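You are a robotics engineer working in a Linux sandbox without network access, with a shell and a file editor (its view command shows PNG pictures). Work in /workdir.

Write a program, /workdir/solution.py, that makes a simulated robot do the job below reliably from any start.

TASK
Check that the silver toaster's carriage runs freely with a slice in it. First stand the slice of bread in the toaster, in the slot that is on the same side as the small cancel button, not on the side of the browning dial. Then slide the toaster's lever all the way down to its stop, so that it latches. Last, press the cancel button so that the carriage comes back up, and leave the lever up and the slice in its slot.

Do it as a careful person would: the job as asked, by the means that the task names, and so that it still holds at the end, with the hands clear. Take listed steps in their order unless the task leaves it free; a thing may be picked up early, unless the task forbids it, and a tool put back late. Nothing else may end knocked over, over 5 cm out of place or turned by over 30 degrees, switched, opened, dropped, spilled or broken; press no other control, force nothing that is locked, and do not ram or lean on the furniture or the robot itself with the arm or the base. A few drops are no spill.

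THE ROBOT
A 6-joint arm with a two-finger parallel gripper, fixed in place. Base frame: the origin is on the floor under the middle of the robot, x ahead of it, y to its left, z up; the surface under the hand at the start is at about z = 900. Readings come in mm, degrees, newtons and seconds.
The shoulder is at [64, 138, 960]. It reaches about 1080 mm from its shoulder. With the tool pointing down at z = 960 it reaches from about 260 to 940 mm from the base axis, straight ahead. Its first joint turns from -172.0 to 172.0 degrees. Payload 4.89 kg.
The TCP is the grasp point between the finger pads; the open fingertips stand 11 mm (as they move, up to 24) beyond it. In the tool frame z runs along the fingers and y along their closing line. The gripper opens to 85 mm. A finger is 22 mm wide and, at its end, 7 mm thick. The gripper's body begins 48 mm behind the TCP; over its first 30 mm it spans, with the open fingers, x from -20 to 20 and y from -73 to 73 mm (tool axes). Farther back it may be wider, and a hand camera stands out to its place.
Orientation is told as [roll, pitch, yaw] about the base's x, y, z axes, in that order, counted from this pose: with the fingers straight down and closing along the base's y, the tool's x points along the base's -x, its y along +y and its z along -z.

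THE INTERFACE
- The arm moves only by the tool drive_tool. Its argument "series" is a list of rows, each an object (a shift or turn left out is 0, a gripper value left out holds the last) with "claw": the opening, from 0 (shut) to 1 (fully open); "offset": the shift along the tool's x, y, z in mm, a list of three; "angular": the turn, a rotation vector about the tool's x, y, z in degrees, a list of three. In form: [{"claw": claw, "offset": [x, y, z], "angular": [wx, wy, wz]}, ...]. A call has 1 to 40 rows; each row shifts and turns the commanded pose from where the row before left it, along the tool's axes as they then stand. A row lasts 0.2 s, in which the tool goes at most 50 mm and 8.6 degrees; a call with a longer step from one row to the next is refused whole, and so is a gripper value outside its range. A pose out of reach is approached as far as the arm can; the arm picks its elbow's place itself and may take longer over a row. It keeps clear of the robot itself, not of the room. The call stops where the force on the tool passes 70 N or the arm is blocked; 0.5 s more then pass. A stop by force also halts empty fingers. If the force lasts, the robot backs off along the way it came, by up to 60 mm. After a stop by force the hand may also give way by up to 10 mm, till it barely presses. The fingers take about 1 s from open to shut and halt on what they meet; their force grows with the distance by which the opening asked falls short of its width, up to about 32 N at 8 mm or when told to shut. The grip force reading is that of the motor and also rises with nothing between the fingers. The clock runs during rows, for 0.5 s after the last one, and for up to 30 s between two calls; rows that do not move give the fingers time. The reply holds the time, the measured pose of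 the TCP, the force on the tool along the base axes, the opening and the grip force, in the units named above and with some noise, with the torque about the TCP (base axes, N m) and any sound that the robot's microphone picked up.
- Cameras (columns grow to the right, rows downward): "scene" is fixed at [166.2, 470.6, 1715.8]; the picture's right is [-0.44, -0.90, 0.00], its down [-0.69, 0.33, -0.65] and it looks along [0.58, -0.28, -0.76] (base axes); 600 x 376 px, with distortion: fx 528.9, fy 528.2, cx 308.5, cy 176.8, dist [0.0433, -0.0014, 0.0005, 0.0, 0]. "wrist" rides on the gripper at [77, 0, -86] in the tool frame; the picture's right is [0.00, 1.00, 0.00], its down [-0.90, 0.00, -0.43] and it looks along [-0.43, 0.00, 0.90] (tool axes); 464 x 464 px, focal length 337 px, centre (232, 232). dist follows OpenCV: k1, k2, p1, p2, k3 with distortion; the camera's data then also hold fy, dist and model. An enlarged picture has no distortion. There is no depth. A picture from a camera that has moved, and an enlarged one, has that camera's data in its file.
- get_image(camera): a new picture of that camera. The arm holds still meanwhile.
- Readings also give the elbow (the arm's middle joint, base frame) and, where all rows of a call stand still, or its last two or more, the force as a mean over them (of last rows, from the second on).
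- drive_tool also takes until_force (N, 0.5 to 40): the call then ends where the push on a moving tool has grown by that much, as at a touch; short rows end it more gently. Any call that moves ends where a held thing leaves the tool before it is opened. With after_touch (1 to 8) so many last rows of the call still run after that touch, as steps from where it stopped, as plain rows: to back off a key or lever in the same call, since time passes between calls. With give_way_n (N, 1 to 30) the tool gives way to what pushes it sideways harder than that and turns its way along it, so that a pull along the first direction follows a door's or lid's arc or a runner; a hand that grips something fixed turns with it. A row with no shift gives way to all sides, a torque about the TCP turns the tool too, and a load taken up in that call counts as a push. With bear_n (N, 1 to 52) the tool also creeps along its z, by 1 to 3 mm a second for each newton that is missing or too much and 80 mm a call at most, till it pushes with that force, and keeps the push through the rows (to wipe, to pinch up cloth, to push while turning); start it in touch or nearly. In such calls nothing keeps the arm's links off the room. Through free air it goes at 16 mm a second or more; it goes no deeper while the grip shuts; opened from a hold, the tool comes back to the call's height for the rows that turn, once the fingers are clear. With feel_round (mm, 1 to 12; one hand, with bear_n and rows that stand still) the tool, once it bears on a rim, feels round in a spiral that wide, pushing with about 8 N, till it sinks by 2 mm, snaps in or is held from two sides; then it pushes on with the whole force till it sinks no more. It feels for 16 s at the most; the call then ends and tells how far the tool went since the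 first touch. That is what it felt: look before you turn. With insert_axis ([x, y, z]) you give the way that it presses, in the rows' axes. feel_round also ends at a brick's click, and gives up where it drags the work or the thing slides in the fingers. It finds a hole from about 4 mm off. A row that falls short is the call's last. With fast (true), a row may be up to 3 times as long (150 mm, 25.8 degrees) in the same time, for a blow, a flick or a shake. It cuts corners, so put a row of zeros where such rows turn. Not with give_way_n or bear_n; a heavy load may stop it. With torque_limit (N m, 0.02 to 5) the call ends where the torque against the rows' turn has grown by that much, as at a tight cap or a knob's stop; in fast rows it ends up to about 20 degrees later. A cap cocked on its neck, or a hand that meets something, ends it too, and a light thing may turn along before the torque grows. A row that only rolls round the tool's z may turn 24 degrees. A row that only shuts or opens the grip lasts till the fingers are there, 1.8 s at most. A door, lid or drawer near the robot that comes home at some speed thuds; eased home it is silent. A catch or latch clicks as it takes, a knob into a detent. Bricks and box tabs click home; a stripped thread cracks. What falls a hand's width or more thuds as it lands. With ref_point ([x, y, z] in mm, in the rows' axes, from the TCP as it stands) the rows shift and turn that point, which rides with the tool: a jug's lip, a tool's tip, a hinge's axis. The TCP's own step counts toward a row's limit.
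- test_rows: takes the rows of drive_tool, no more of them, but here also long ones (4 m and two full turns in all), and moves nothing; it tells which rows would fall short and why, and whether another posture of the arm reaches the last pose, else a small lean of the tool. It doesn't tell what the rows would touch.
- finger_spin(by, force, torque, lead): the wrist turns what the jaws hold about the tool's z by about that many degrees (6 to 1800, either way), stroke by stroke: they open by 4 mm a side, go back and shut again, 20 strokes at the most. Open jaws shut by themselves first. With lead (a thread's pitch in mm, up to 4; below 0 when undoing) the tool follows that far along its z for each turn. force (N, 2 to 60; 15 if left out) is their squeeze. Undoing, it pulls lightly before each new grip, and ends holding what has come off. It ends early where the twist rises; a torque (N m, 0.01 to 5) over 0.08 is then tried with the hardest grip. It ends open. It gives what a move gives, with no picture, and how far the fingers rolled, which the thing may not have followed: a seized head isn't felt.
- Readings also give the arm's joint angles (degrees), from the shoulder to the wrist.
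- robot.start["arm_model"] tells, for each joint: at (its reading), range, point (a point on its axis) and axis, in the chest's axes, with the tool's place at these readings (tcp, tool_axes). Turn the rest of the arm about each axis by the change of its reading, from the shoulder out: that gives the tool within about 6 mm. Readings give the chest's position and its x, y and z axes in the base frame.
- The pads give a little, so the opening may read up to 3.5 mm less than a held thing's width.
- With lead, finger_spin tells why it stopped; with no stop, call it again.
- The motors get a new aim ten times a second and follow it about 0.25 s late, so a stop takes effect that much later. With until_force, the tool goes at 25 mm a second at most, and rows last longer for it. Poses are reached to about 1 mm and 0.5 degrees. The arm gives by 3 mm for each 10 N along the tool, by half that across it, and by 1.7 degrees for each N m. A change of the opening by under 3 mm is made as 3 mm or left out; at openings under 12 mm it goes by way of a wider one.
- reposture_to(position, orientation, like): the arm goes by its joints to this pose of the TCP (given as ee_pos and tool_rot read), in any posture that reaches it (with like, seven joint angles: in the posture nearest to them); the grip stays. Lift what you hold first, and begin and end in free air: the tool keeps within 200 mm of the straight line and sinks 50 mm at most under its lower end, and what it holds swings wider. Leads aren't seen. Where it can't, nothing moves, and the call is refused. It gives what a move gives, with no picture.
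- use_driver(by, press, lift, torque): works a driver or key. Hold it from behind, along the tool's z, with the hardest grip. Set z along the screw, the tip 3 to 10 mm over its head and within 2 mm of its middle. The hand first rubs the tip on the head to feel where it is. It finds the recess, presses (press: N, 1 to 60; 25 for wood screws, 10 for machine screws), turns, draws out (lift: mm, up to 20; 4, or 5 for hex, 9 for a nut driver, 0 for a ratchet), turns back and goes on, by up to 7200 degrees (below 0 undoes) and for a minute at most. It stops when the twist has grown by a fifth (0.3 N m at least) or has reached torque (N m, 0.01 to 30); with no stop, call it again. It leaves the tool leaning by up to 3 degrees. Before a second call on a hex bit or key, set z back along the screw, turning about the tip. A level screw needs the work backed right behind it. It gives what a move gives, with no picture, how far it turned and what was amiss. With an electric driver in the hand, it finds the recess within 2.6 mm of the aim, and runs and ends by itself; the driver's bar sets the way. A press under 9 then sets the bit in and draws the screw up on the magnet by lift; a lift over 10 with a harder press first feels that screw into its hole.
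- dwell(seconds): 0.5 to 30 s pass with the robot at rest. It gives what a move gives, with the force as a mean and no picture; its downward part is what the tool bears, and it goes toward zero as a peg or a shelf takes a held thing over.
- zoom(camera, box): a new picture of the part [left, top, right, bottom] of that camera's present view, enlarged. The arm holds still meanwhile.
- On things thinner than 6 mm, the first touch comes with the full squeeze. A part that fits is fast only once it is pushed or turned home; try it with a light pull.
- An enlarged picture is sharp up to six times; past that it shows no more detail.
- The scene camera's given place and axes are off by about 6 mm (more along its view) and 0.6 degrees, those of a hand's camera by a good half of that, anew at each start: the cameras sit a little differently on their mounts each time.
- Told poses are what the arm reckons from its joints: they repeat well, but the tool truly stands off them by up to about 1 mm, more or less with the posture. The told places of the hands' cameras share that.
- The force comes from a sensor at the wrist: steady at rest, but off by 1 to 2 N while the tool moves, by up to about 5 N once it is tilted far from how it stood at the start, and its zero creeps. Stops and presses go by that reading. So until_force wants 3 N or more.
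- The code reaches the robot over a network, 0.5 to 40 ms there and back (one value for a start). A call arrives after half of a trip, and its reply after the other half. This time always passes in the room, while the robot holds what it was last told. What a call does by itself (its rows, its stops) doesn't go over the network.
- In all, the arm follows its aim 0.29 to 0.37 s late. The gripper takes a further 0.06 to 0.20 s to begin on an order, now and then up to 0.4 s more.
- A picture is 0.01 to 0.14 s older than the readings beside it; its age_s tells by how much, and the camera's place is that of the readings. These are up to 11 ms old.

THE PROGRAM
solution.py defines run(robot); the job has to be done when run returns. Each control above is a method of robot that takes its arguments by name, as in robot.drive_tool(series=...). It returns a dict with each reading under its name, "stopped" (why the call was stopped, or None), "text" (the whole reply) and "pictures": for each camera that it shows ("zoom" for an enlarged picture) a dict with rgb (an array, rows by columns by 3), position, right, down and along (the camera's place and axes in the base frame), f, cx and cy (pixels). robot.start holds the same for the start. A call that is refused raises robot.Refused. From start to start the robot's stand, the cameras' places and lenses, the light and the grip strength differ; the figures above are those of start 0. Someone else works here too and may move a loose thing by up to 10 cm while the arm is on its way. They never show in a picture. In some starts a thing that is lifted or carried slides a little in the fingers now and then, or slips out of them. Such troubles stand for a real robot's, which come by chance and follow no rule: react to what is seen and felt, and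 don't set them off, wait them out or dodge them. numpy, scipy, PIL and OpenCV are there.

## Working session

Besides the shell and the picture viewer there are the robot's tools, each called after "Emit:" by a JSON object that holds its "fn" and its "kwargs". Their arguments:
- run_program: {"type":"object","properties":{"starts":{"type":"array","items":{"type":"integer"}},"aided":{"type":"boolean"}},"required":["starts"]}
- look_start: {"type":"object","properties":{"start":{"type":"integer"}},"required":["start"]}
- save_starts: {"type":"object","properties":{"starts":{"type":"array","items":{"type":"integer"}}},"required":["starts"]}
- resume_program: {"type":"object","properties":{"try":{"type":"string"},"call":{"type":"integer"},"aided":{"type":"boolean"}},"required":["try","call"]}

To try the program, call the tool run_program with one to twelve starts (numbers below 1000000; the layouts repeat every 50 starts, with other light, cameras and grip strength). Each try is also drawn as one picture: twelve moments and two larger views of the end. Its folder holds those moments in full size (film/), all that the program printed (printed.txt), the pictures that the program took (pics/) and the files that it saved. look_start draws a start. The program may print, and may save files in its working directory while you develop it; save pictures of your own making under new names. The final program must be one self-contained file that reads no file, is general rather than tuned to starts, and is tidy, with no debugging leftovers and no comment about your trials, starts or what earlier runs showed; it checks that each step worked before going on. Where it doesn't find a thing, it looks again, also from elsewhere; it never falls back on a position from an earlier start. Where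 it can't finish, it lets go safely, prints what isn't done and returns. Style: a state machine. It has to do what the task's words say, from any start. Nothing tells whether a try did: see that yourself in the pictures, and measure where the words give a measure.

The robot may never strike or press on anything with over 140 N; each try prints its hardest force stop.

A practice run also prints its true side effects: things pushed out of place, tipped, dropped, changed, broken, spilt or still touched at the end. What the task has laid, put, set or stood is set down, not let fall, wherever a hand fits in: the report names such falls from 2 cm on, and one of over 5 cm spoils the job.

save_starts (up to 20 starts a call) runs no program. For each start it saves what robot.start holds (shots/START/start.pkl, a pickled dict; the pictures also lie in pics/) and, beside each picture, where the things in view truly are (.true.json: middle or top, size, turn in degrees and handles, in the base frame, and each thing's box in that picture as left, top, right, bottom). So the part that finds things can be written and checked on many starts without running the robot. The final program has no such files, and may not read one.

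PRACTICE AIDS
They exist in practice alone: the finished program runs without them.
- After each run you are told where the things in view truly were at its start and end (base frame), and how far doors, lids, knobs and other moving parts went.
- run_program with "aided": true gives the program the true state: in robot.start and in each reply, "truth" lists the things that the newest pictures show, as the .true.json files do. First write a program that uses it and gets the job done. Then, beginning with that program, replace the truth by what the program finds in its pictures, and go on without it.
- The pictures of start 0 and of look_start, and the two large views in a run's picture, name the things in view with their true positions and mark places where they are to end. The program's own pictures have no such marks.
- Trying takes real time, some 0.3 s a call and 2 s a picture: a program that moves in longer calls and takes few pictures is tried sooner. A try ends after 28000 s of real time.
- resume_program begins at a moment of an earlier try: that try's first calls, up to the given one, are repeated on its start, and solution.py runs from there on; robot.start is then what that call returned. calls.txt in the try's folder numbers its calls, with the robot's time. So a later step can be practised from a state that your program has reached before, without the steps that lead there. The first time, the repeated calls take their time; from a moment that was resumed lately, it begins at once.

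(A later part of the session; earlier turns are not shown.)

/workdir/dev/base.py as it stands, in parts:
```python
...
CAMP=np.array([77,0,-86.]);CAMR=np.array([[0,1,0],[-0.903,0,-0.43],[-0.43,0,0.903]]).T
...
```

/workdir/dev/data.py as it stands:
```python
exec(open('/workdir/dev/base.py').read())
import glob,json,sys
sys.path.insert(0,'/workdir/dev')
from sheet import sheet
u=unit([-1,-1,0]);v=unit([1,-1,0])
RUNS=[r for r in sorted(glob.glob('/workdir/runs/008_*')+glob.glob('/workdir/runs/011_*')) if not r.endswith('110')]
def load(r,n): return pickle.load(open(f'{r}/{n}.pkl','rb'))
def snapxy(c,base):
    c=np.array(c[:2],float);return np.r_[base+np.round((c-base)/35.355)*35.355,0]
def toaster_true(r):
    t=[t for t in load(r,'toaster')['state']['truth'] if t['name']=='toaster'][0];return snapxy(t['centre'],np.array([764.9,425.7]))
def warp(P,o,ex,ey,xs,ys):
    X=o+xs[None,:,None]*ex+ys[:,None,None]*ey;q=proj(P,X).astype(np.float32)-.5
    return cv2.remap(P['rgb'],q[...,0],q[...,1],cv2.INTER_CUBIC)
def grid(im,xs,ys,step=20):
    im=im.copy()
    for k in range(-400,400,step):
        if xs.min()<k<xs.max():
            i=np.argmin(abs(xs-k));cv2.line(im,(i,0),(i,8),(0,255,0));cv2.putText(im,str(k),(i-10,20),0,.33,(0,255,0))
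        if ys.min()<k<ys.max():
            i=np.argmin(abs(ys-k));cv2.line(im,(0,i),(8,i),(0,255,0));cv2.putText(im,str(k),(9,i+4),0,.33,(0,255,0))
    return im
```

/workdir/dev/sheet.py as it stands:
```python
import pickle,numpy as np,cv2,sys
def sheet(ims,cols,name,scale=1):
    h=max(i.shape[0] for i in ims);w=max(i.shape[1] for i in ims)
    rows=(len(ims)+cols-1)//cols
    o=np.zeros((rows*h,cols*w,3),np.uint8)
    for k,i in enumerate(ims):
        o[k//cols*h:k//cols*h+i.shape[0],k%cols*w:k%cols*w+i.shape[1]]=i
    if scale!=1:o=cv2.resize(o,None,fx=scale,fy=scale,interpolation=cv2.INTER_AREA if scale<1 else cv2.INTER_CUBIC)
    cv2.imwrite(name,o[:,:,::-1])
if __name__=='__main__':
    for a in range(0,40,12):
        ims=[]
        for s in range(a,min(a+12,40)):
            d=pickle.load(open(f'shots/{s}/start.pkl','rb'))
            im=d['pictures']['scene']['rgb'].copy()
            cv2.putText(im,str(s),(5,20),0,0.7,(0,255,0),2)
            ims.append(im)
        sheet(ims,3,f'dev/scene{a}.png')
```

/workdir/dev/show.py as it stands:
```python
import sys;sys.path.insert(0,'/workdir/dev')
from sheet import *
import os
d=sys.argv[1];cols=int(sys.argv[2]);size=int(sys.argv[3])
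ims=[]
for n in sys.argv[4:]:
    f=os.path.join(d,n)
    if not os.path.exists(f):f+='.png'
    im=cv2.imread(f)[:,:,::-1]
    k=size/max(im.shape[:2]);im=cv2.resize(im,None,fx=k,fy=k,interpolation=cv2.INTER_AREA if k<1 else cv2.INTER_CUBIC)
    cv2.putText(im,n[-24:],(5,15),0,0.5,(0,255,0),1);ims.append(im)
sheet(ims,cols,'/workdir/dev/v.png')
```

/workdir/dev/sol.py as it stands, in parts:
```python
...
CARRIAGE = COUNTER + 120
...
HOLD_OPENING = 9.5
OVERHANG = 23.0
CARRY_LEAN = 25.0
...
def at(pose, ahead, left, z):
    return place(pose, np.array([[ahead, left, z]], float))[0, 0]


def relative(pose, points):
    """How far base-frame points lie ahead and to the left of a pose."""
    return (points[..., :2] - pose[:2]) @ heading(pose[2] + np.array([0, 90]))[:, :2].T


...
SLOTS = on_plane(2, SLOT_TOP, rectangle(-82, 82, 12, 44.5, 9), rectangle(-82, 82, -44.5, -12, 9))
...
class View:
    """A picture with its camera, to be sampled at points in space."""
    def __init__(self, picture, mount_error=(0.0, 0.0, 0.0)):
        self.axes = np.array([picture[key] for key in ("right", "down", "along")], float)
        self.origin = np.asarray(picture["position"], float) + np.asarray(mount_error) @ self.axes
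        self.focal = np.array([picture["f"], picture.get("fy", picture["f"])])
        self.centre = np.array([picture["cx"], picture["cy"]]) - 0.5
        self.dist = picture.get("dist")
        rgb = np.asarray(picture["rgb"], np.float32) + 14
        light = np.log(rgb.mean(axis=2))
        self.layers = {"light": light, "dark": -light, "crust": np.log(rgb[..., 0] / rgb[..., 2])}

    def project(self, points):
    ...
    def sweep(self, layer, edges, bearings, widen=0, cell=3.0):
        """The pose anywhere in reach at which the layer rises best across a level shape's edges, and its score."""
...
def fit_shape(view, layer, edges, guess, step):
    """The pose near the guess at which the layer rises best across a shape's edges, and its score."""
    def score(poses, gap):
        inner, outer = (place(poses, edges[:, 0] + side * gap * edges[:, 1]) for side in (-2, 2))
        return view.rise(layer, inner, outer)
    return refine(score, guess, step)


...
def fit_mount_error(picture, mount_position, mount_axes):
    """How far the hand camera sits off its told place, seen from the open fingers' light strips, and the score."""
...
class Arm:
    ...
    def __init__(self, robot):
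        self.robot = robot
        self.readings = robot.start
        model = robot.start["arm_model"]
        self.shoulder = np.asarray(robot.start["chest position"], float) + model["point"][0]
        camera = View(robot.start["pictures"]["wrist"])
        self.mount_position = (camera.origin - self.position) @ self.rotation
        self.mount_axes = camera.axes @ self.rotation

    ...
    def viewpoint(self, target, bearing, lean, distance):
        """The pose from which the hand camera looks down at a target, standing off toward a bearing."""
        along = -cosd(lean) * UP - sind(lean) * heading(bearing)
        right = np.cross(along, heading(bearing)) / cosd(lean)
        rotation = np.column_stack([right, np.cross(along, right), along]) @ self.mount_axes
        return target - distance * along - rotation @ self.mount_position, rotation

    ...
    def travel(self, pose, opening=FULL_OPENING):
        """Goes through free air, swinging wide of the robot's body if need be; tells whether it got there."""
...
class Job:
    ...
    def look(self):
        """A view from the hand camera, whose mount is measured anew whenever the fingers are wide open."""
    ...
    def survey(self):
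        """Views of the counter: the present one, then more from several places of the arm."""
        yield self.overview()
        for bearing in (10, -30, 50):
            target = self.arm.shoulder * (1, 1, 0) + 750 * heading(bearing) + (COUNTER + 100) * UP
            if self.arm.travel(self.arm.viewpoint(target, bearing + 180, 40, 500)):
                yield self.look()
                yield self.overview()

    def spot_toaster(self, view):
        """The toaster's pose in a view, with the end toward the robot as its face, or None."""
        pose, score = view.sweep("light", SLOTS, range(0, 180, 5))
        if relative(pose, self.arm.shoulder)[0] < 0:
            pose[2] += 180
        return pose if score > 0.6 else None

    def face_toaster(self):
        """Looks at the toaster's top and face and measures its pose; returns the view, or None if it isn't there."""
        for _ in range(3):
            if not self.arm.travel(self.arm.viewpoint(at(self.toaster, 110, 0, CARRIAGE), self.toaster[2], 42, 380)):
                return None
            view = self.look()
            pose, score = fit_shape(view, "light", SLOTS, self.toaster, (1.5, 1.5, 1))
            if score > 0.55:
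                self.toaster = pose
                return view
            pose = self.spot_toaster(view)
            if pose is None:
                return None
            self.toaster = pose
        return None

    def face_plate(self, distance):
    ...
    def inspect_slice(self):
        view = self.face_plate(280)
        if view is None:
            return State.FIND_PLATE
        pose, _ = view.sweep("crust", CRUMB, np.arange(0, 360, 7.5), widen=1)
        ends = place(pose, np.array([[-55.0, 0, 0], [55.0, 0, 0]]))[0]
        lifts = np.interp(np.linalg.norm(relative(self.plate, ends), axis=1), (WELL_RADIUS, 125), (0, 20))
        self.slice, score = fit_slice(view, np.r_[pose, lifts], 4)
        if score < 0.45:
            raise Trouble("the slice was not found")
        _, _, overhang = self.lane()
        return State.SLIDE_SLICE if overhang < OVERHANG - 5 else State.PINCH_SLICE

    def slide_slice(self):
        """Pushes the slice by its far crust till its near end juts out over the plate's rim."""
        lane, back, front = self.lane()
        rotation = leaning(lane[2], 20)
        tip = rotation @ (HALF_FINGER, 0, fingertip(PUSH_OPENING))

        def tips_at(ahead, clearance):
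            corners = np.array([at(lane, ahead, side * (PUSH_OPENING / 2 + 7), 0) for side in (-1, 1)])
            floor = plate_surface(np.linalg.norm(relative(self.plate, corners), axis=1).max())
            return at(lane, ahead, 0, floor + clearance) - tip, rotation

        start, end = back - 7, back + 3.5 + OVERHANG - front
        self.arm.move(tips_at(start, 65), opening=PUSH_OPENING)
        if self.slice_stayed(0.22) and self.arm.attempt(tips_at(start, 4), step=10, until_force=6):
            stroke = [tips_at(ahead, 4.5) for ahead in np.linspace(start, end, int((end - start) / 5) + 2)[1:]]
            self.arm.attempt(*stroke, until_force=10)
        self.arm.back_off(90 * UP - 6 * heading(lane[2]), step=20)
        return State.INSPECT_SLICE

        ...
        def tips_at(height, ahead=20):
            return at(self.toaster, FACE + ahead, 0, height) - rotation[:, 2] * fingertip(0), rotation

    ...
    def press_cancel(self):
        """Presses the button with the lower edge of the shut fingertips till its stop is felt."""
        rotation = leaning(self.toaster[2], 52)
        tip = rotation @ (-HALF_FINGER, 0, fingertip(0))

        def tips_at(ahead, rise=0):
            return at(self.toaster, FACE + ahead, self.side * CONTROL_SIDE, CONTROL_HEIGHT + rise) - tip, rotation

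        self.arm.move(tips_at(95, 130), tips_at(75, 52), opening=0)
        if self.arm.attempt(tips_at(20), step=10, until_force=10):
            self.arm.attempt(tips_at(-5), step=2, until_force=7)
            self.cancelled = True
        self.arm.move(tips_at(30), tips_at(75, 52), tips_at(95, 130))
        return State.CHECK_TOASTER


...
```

View /workdir/dev/v.png

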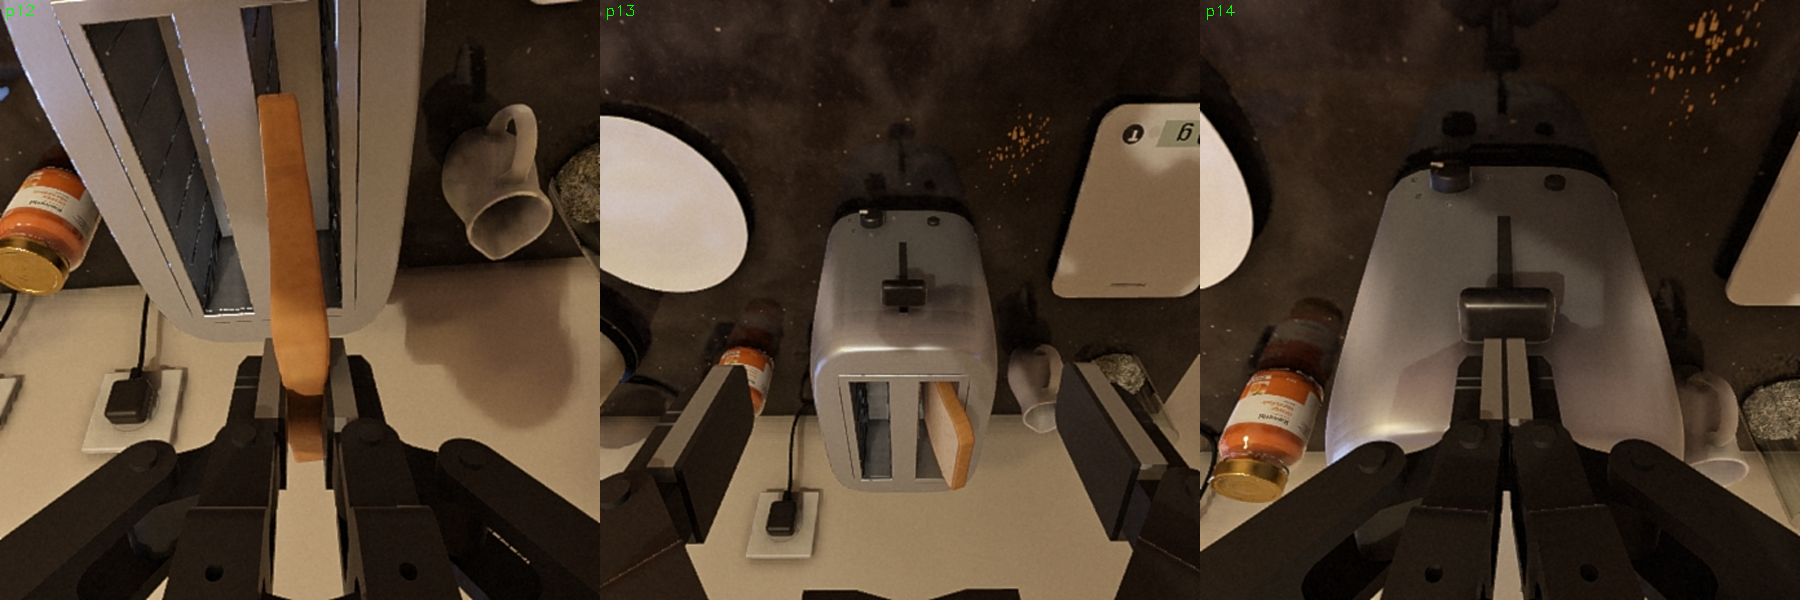

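```bash
cd /workdir; python3 dev/show.py runs 3 600 013_start200/p15 013_start200/p16 013_start200/p19 $(cd runs; ls 013_start110/p1[45].png 013_start201/p15.png); grep -n -A6 "^CHECK" runs/013_start201/log.txt | cut -c1-150 | tail -24; grep -A8 PRESS runs/013_start201/log.txt | cut -c1-200
```

```text
--
80:CHECK_TOASTER
81-  #43 t 59.8 [ 609.9  202.3 1243.3] F [-0.9 -0.4 -0.9] w 85.3 0.0 [2, 3, 0, 77, 92, 78, -41]  
82-  #44 p13 wrist
83-    fit_mount_error ([ 2.2  2.4 -3.9], 0.87)
84-    fit_shape light ([798.6 386.9 224.6], 0.75)
85-    knob_height 1073.00
86-    crust_in_slot True
--
93:CHECK_TOASTER
94-  #50 t 69.5 [ 609.8  200.1 1243.3] F [-1.6  0.2 -0.5] w 85.3 0.1 [2, 3, 0, 77, 92, 79, -41]  
95-  #51 p15 wrist
96-    fit_mount_error ([ 2.2  2.5 -3.8], 0.89)
97-    fit_shape light ([798.4 385.8 224.6], 0.57)
98-    knob_height 997.00
99-PRESS_CANCEL
--
104:CHECK_TOASTER
105-  #57 t 82.0 [ 608.2  198.5 1243.6] F [-1.2 -0.8 -0.1] w 85.3 0.1 [2, 3, 0, 77, 92, 79, -42]  
106-  #58 p16 wrist
107-    fit_mount_error ([ 2.   2.4 -3.8], 0.89)
108-    fit_shape light ([798.9 386.9 224.8], 0.79)
109-    knob_height 1073.00
110-    crust_in_slot True
PRESS_CANCEL
  #52 t 71.8 [609.7 241.3 995.6] F [-2.7 -1.1 -1. ] w 0.0 21.8 [-4, 10, 0, 129, 179, 54, -35]  
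  #53 t 75.4 [648.4 279.8 943.7] F [-3.8  0.1 -0.5] w 0.0 21.1 [2, 23, 0, 123, 190, 57, -30]  
  #54 t 78.6 [665. 297. 945.] F [-7.2 -3.  -1.3] w 0.0 19.7 [4, 25, 0, 120, 188, 59, -28]  pop, click
  #55 t 80.2 [ 596.5  227.3 1073.4] F [-3.3 -0.4 -1. ] w 0.0 21.8 [-6, -1, 0, 126, 164, 52, -36]  
CHECK_TOASTER
  #57 t 82.0 [ 608.2  198.5 1243.6] F [-1.2 -0.8 -0.1] w 85.3 0.1 [2, 3, 0, 77, 92, 79, -42]  
  #58 p16 wrist
    fit_mount_error ([ 2.   2.4 -3.8], 0.89)
```

View /workdir/dev/v.png

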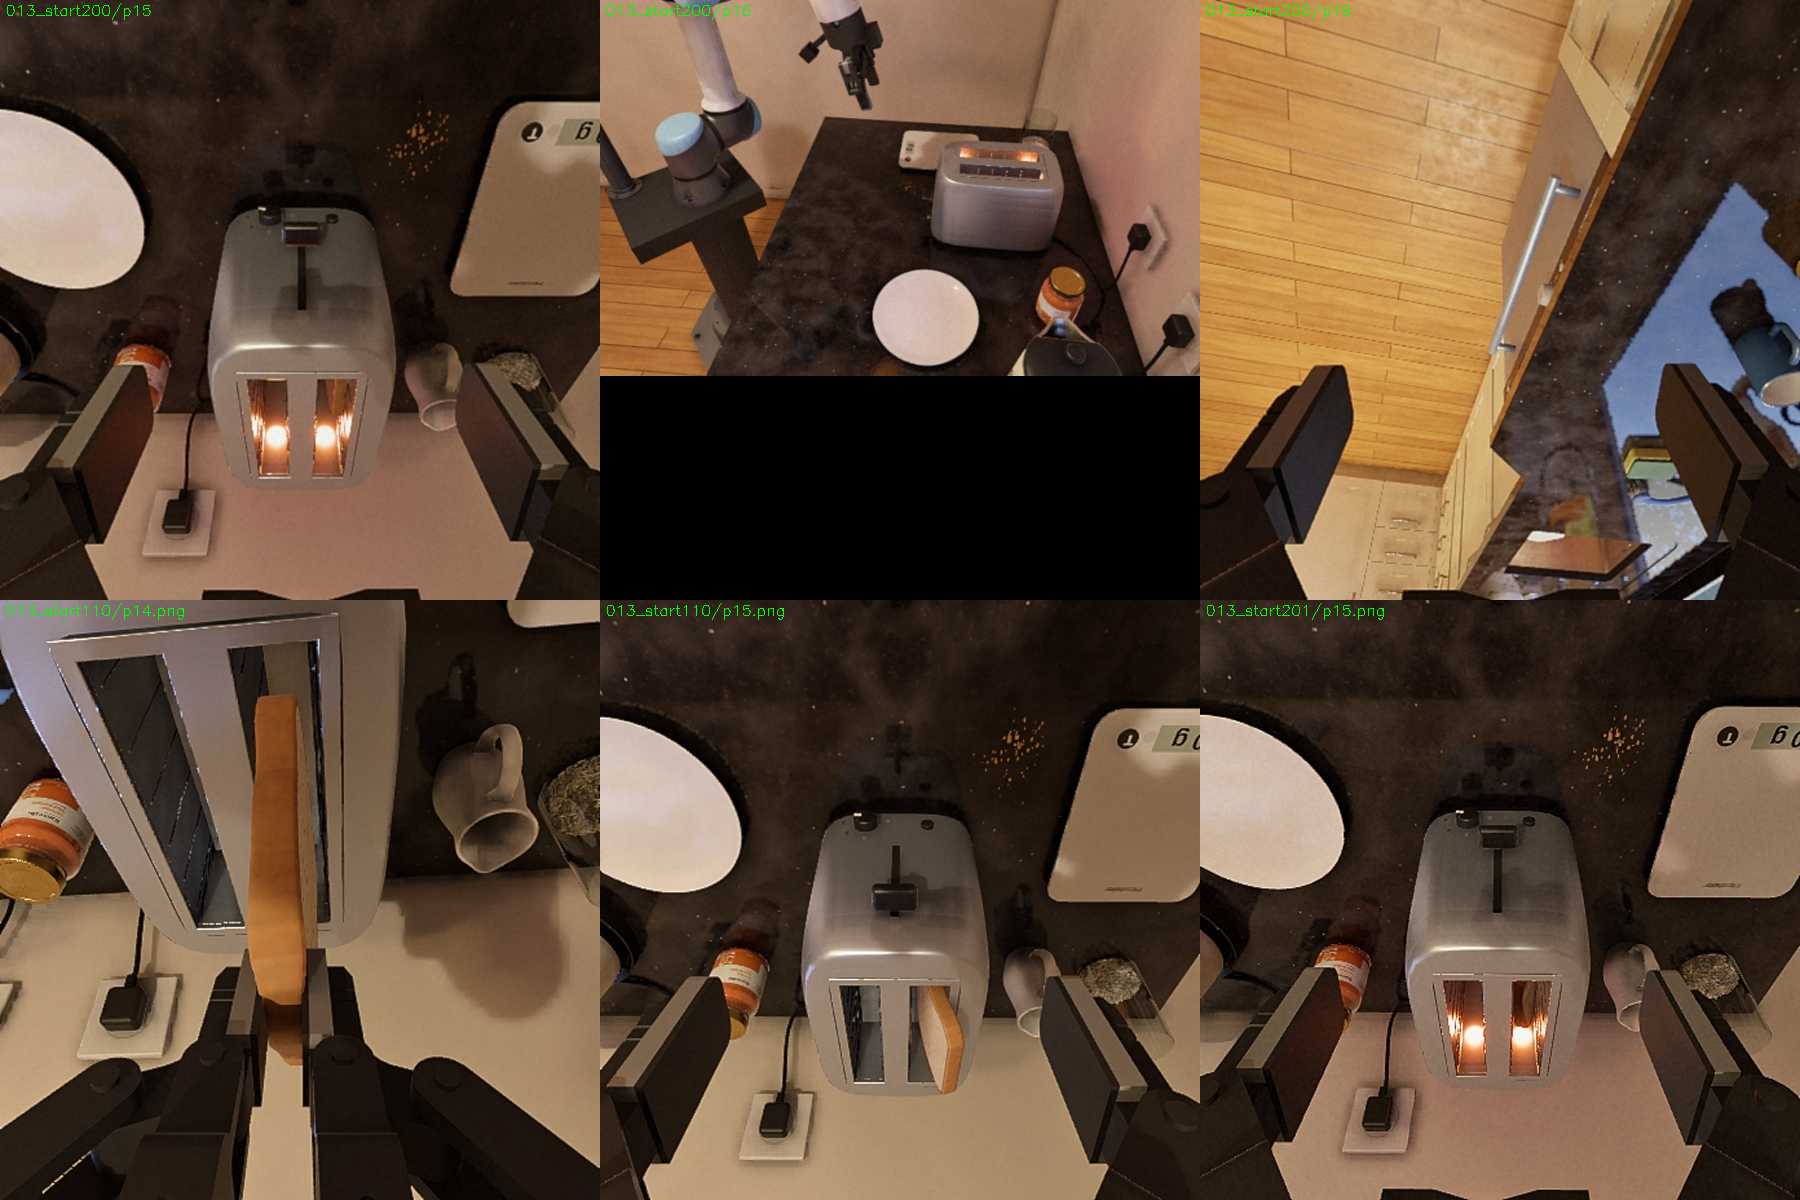

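```bash
cd /workdir; sed -n '/^SLIDE/,/^LATCH/p' runs/013_start110/log.txt | cut -c1-150; python3 dev/show.py runs/013_start110 4 450 p10 p11 p12 p13
```

```text
SLIDE_SLICE
    lane ([748.5 114.9 225.2], -156.56, -42.06)
  #23 t 20.5 [865.9 232.8 998.4] F [ 0.  -0.3  0.1] w 45.1 0.2 [3, 40, 0, 62, 118, 77, -41]  
  #24 p10 wrist
    fit_slice ([817.8 183.5 226.2   1.    2.5], 0.37)
  #25 t 23.7 [866.2 233.6 936.6] F [ 0.  -0.1 -0.2] w 45.1 0.0 [3, 43, 0, 67, 126, 77, -40]  
  #26 t 27.6 [813.  179.5 935.3] F [0.7 0.2 0.3] w 45.1 0.1 [-1, 35, 0, 81, 129, 75, -45]  
  #27 t 29.4 [ 816.7  184.  1025.5] F [ 0.3  0.  -0.2] w 45.1 0.1 [-1, 31, 0, 73, 118, 76, -44]  
INSPECT_SLICE
  #29 t 30.7 [ 761.9  128.2 1083.8] F [ 0.1  0.3 -0.4] w 85.0 0.1 [-2, 27, 0, 66, 96, 87, -47]  
  #30 p11 wrist
    fit_mount_error ([4.7 0.9 1.7], 0.95)
    sweep dark ([819.  185.  225.4], 0.81)
    fit_shape dark ([818.6 185.8 225.4], 0.76)
    sweep crust ([774. 137. 225.], 0.69)
    fit_slice ([774.  140.  224.8  -7.   19.7], 0.83)
    lane ([748.4 114.6 224.8], -94.59, 19.91)
PINCH_SLICE
    lane ([748.4 114.6 224.8], -94.59, 19.91)
  #31 t 36.4 [ 679.9  105.1 1031.8] F [ 0.5 -0.2 -0.5] w 38.5 0.1 [-14, 13, 0, 128, 196, 62, 72]  
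  #32 p12 wrist
    fit_slice ([774.8 138.5 226.5  -7.   19.7], 0.58)
  #33 t 40.8 [680.7 105.6 941.2] F [-0.1 -0.4 -0.5] w 38.5 0.0 [-14, 27, 0, 130, 212, 61, 72]  
  #34 t 43.9 [722.7 120.6 952.8] F [ 0.1 -0.3 -1.1] w 38.5 0.0 [-10, 28, 0, 122, 207, 64, 74]  
  #35 t 45.2 [716.5 117.9 943.7] F [ 0.1 -0.2 -0.6] w 14.3 0.1 [-11, 29, 0, 124, 209, 64, 73]  
  #36 t 46.3 [716.5 117.8 943.7] F [ 0.2 -0.3 -0.6] w 9.4 1.7 [-11, 29, 0, 124, 209, 64, 73]  
  #37 t 47.4 [716.5 117.9 943.7] F [ 0.1 -0.2 -0.5] w 9.4 1.5 [-11, 29, 0, 124, 209, 64, 73]  
LIFT_SLICE
    lane ([748.4 114.6 224.8], -94.59, 19.91)
  #38 t 50.5 [ 792.1  193.5 1059.2] F [-0.3  0.  -1.6] w 9.1 1.1 [11, 31, 0, 70, 115, 111, 54]  
  #39 t 53.4 [ 778.1  179.9 1214.5] F [ 0.4  0.  -0.9] w 9.1 1.7 [-2, 21, 0, 62, 103, 74, -39]  
  #40 p13 wrist
    hanging_corner (104.00, 4.95)
INSERT_SLICE
  #41 t 56.4 [ 678.4  453.6 1215.5] F [ 0.4 -0.3 -0.5] w 9.1 1.1 [24, 24, 0, 60, 108, 83, -15]  
  #42 p14 wrist
    hanging_corner (105.00, 3.31)
    fit_shape light ([726.2 460.1 225.4], 0.69)
  #43 t 60.8 [ 685.1  458.3 1140. ] F [-0.1 -0.1 -0.1] w 9.1 1.2 [24, 25, 0, 69, 118, 83, -15]  
  #44 t 62.1 [ 685.2  458.3 1140.1] F [-0.1 -0.2  0. ] w 34.3 0.1 [24, 25, 0, 69, 118, 83, -15]  
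  #45 t 63.2 [ 685.1  458.3 1140.1] F [ 0.1 -0.1  0. ] w 34.3 0.0 [24, 25, 0, 69, 118, 83, -15]  
  #46 t 64.5 [ 663.6  437.1 1200.4] F [-0.1  0.3 -0.2] w 34.3 0.1 [23, 20, 0, 67, 111, 83, -16]  
CHECK_TOASTER
  #48 t 66.2 [ 537.5  272.  1243.8] F [-0.1  0.  -0.1] w 85.0 0.1 [11, -3, 0, 83, 94, 81, -33]  
  #49 p15 wrist
    fit_mount_error ([4.6 0.8 1.6], 0.94)
    fit_shape light ([727.3 462.5 225.2], 0.72)
    knob_height 1071.00
    crust_in_slot True
LATCH_LEVER
```

View /workdir/dev/v.png

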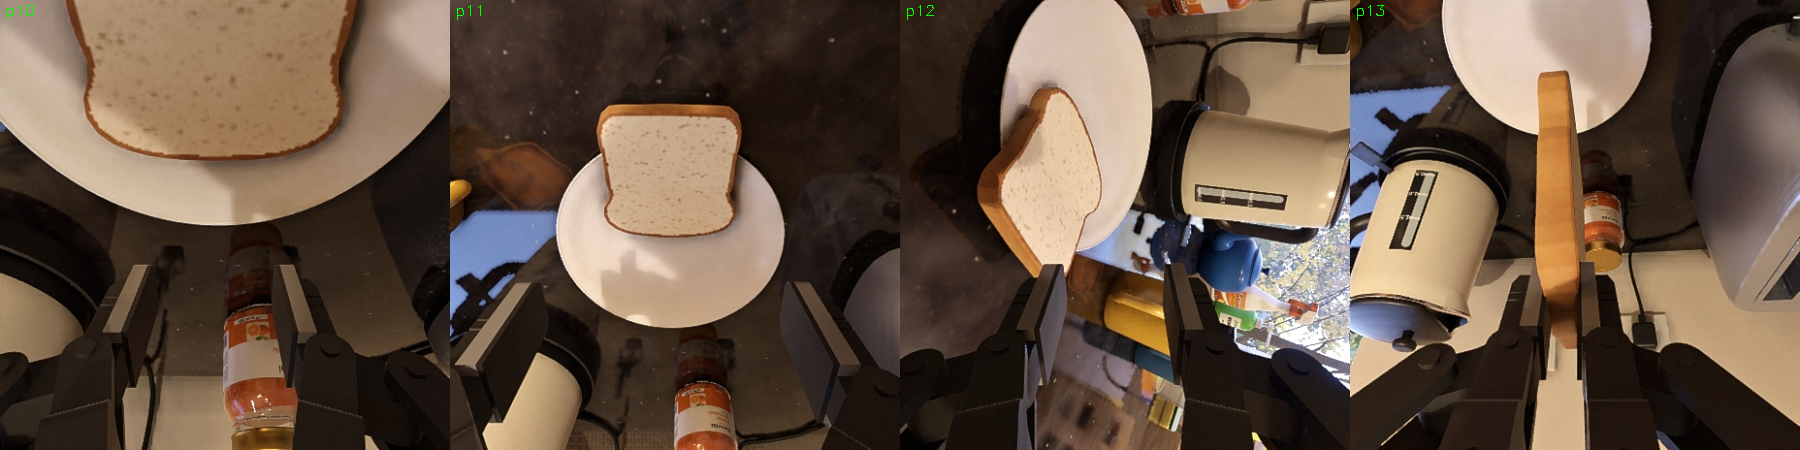

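```bash
cd /workdir; cat > dev/g4.py <<'E'
exec(open('/workdir/dev/data.py').read());exec(open('/workdir/dev/sol.py').read())
np.set_printoptions(precision=2,suppress=True,linewidth=200)
MOUNT=(CAMP,np.array([[0,1,0],[-0.9028,0,-0.43],[-0.43,0,0.9028]]))
def lay(V,k): V.layers['s']=V.layers['light']-k*V.layers['crust'];return V
KS=(0,1,1.5,2,3)
for r,n,c in(('013_start200','p15',(729.5,461)),('013_start201','p15',(800,390.3)),('013_start110','p17',(729.5,461))):
    P=load('runs/'+r,n);m,_=fit_mount_error(P,*MOUNT);V=View(P,m)
    print(r,*['%.2f/%.2f'%(fit_shape(lay(V,k),'s',SLOTS,np.r_[c,225],(1.5,1.5,1))[1],V.sweep('s',SLOTS,[45])[1]) for k in KS])
V=View(load('runs/013_start200','p16'));print([lay(V,k).sweep('s',SLOTS,range(0,180,5)) for k in KS])
M=pickle.load(open('dev/M.pkl','rb'))
for n in('toaster','over','placed','end'):
    o=[]
    for r in RUNS:
        V=View(load(r,n),M[r]);c=toaster_true(r)
        o.append([np.r_[(f[0][:2]-c[:2])@u[:2],(f[0][:2]-c[:2])@v[:2],f[1]] for k in KS for f in [fit_shape(lay(V,k),'s',SLOTS,np.r_[c[:2],225],(1.5,1.5,1))]])
    o=np.array(o);print(n,'min score',o[...,2].min(0),'u',o[...,0].mean(0),o[...,0].std(0),'v',o[...,1].mean(0),o[...,1].std(0))
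o=[]
for i in range(50):
    V=View(pickle.load(open(f'shots/{i}/start.pkl','rb'))['pictures']['scene']);o.append([lay(V,k).sweep('s',SLOTS,[45])[1] for k in KS])
print(np.min(o,0))
E
python3 dev/g4.py
```

```text
013_start200 0.45/0.45 0.61/0.68 0.65/0.71 0.68/0.72 0.72/0.73
013_start201 0.47/0.52 0.66/0.72 0.70/0.75 0.74/0.77 0.78/0.78
013_start110 0.54/0.49 0.69/0.68 0.71/0.70 0.73/0.71 0.75/0.72
[(array([714., 479., 135.]), np.float32(0.4359358)), (array([741., 443.,  40.]), np.float32(0.5506226)), (array([741., 443.,  40.]), np.float32(0.60889024)), (array([741., 443.,  40.]), np.float32(0.63957894)), (array([744., 449.,  45.]), np.float32(0.67134696))]
toaster min score [0.75 0.73 0.72 0.73 0.72] u [-0.23 -0.2   0.48  0.87  0.88] [2.25 2.29 1.93 2.08 2.05] v [-0.14 -0.09 -0.09 -0.09 -0.07] [1.19 1.2  1.19 1.19 1.22]
over min score [0.58 0.58 0.57 0.56 0.57] u [0.48 0.49 0.49 0.49 0.32] [0.5  0.49 0.49 0.49 0.99] v [-0.17 -0.12 -0.1  -0.01 -0.01] [0.84 0.83 0.87 0.84 0.79]
placed min score [0.64 0.64 0.64 0.64 0.65] u [0.9  0.86 0.51 0.45 0.45] [1.9  1.9  2.58 2.63 2.66] v [-0.41 -0.37 -0.4  -0.39 -0.36] [1.19 1.18 1.18 1.19 1.19]
end min score [0.62 0.65 0.66 0.67 0.67] u [0.35 0.3  0.3  0.25 0.27] [2.74 2.75 2.76 2.79 2.79] v [-0.29 -0.29 -0.28 -0.23 -0.23] [1.29 1.28 1.28 1.29 1.29]
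[0.86 0.84 0.82 0.8  0.74]
```

```bash
cd /workdir; python3 - <<'E'
s=open('dev/sol.py').read()
def rep(a,b,n=1):
    global s
    assert s.count(a)>=1,a
    s=s.replace(a,b)
rep('''        light = np.log(rgb.mean(axis=2))
        self.layers = {"light": light, "dark": -light, "crust": np.log(rgb[..., 0] / rgb[..., 2])}
''','''        light, crust = np.log(rgb.mean(axis=2)), np.log(rgb[..., 0] / rgb[..., 2])
        # "steel" is low both in a dark slot and in one that glows or holds a slice.
        self.layers = {"light": light, "dark": -light, "crust": crust, "steel": light - 2 * crust}
''')
rep('''        """The toaster's pose in a view, with the end toward the robot as its face, or None."""
        pose, score = view.sweep("light", SLOTS, range(0, 180, 5))
        if relative(pose, self.arm.shoulder)[0] < 0:
            pose[2] += 180
        return pose if score > 0.6 else None
''','''        """The toaster's pose in a view, with the end toward the robot as its face, or None."""
        pose, score = view.sweep("steel", SLOTS, range(0, 180, 5))
        if score < 0.55:
            return None
        if relative(pose, self.arm.root)[0] < 0:
            pose[2] += 180
        return fit_shape(view, "steel", SLOTS, pose, (1.5, 1.5, 1))[0]
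''')
rep('''            if not self.arm.travel(self.arm.viewpoint(at(self.toaster, 110, 0, CARRIAGE), self.toaster[2], 42, 380)):
                return None
            view = self.look()
            pose, score = fit_shape(view, "light", SLOTS, self.toaster, (1.5, 1.5, 1))
            if score > 0.55:
                self.toaster = pose
                return view
            pose = self.spot_toaster(view)
            if pose is None:
                return None
            self.toaster = pose
        return None
''','''            aim = self.toaster
            if not self.arm.travel(self.arm.viewpoint(at(aim, 110, 0, CARRIAGE), aim[2], 42, 380)):
                return None
            view = self.look()
            pose = self.spot_toaster(view)
            if pose is None:
                return None
            self.toaster = pose
            if np.linalg.norm(pose[:2] - aim[:2]) < 30 and abs(pose[2] - aim[2]) < 8:
                return view
        return None
''')
rep('fit_shape(view, "light", SLOTS, self.toaster','fit_shape(view, "steel", SLOTS, self.toaster')
rep('self.arm.shoulder','self.arm.root');rep('self.shoulder','self.root')
rep('OVERHANG = 23.0','OVERHANG = 21.0')
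rep('back + 3.5 + OVERHANG - front','back + 6 + OVERHANG - front')
rep('overhang < OVERHANG - 5','overhang < OVERHANG - 6')
rep('tips_at(-5), step=2','tips_at(-9), step=2')
open('dev/sol.py','w').write(s)
E
cat dev/sol.py dev/trace.py > solution.py
```

```text
(no output)
```

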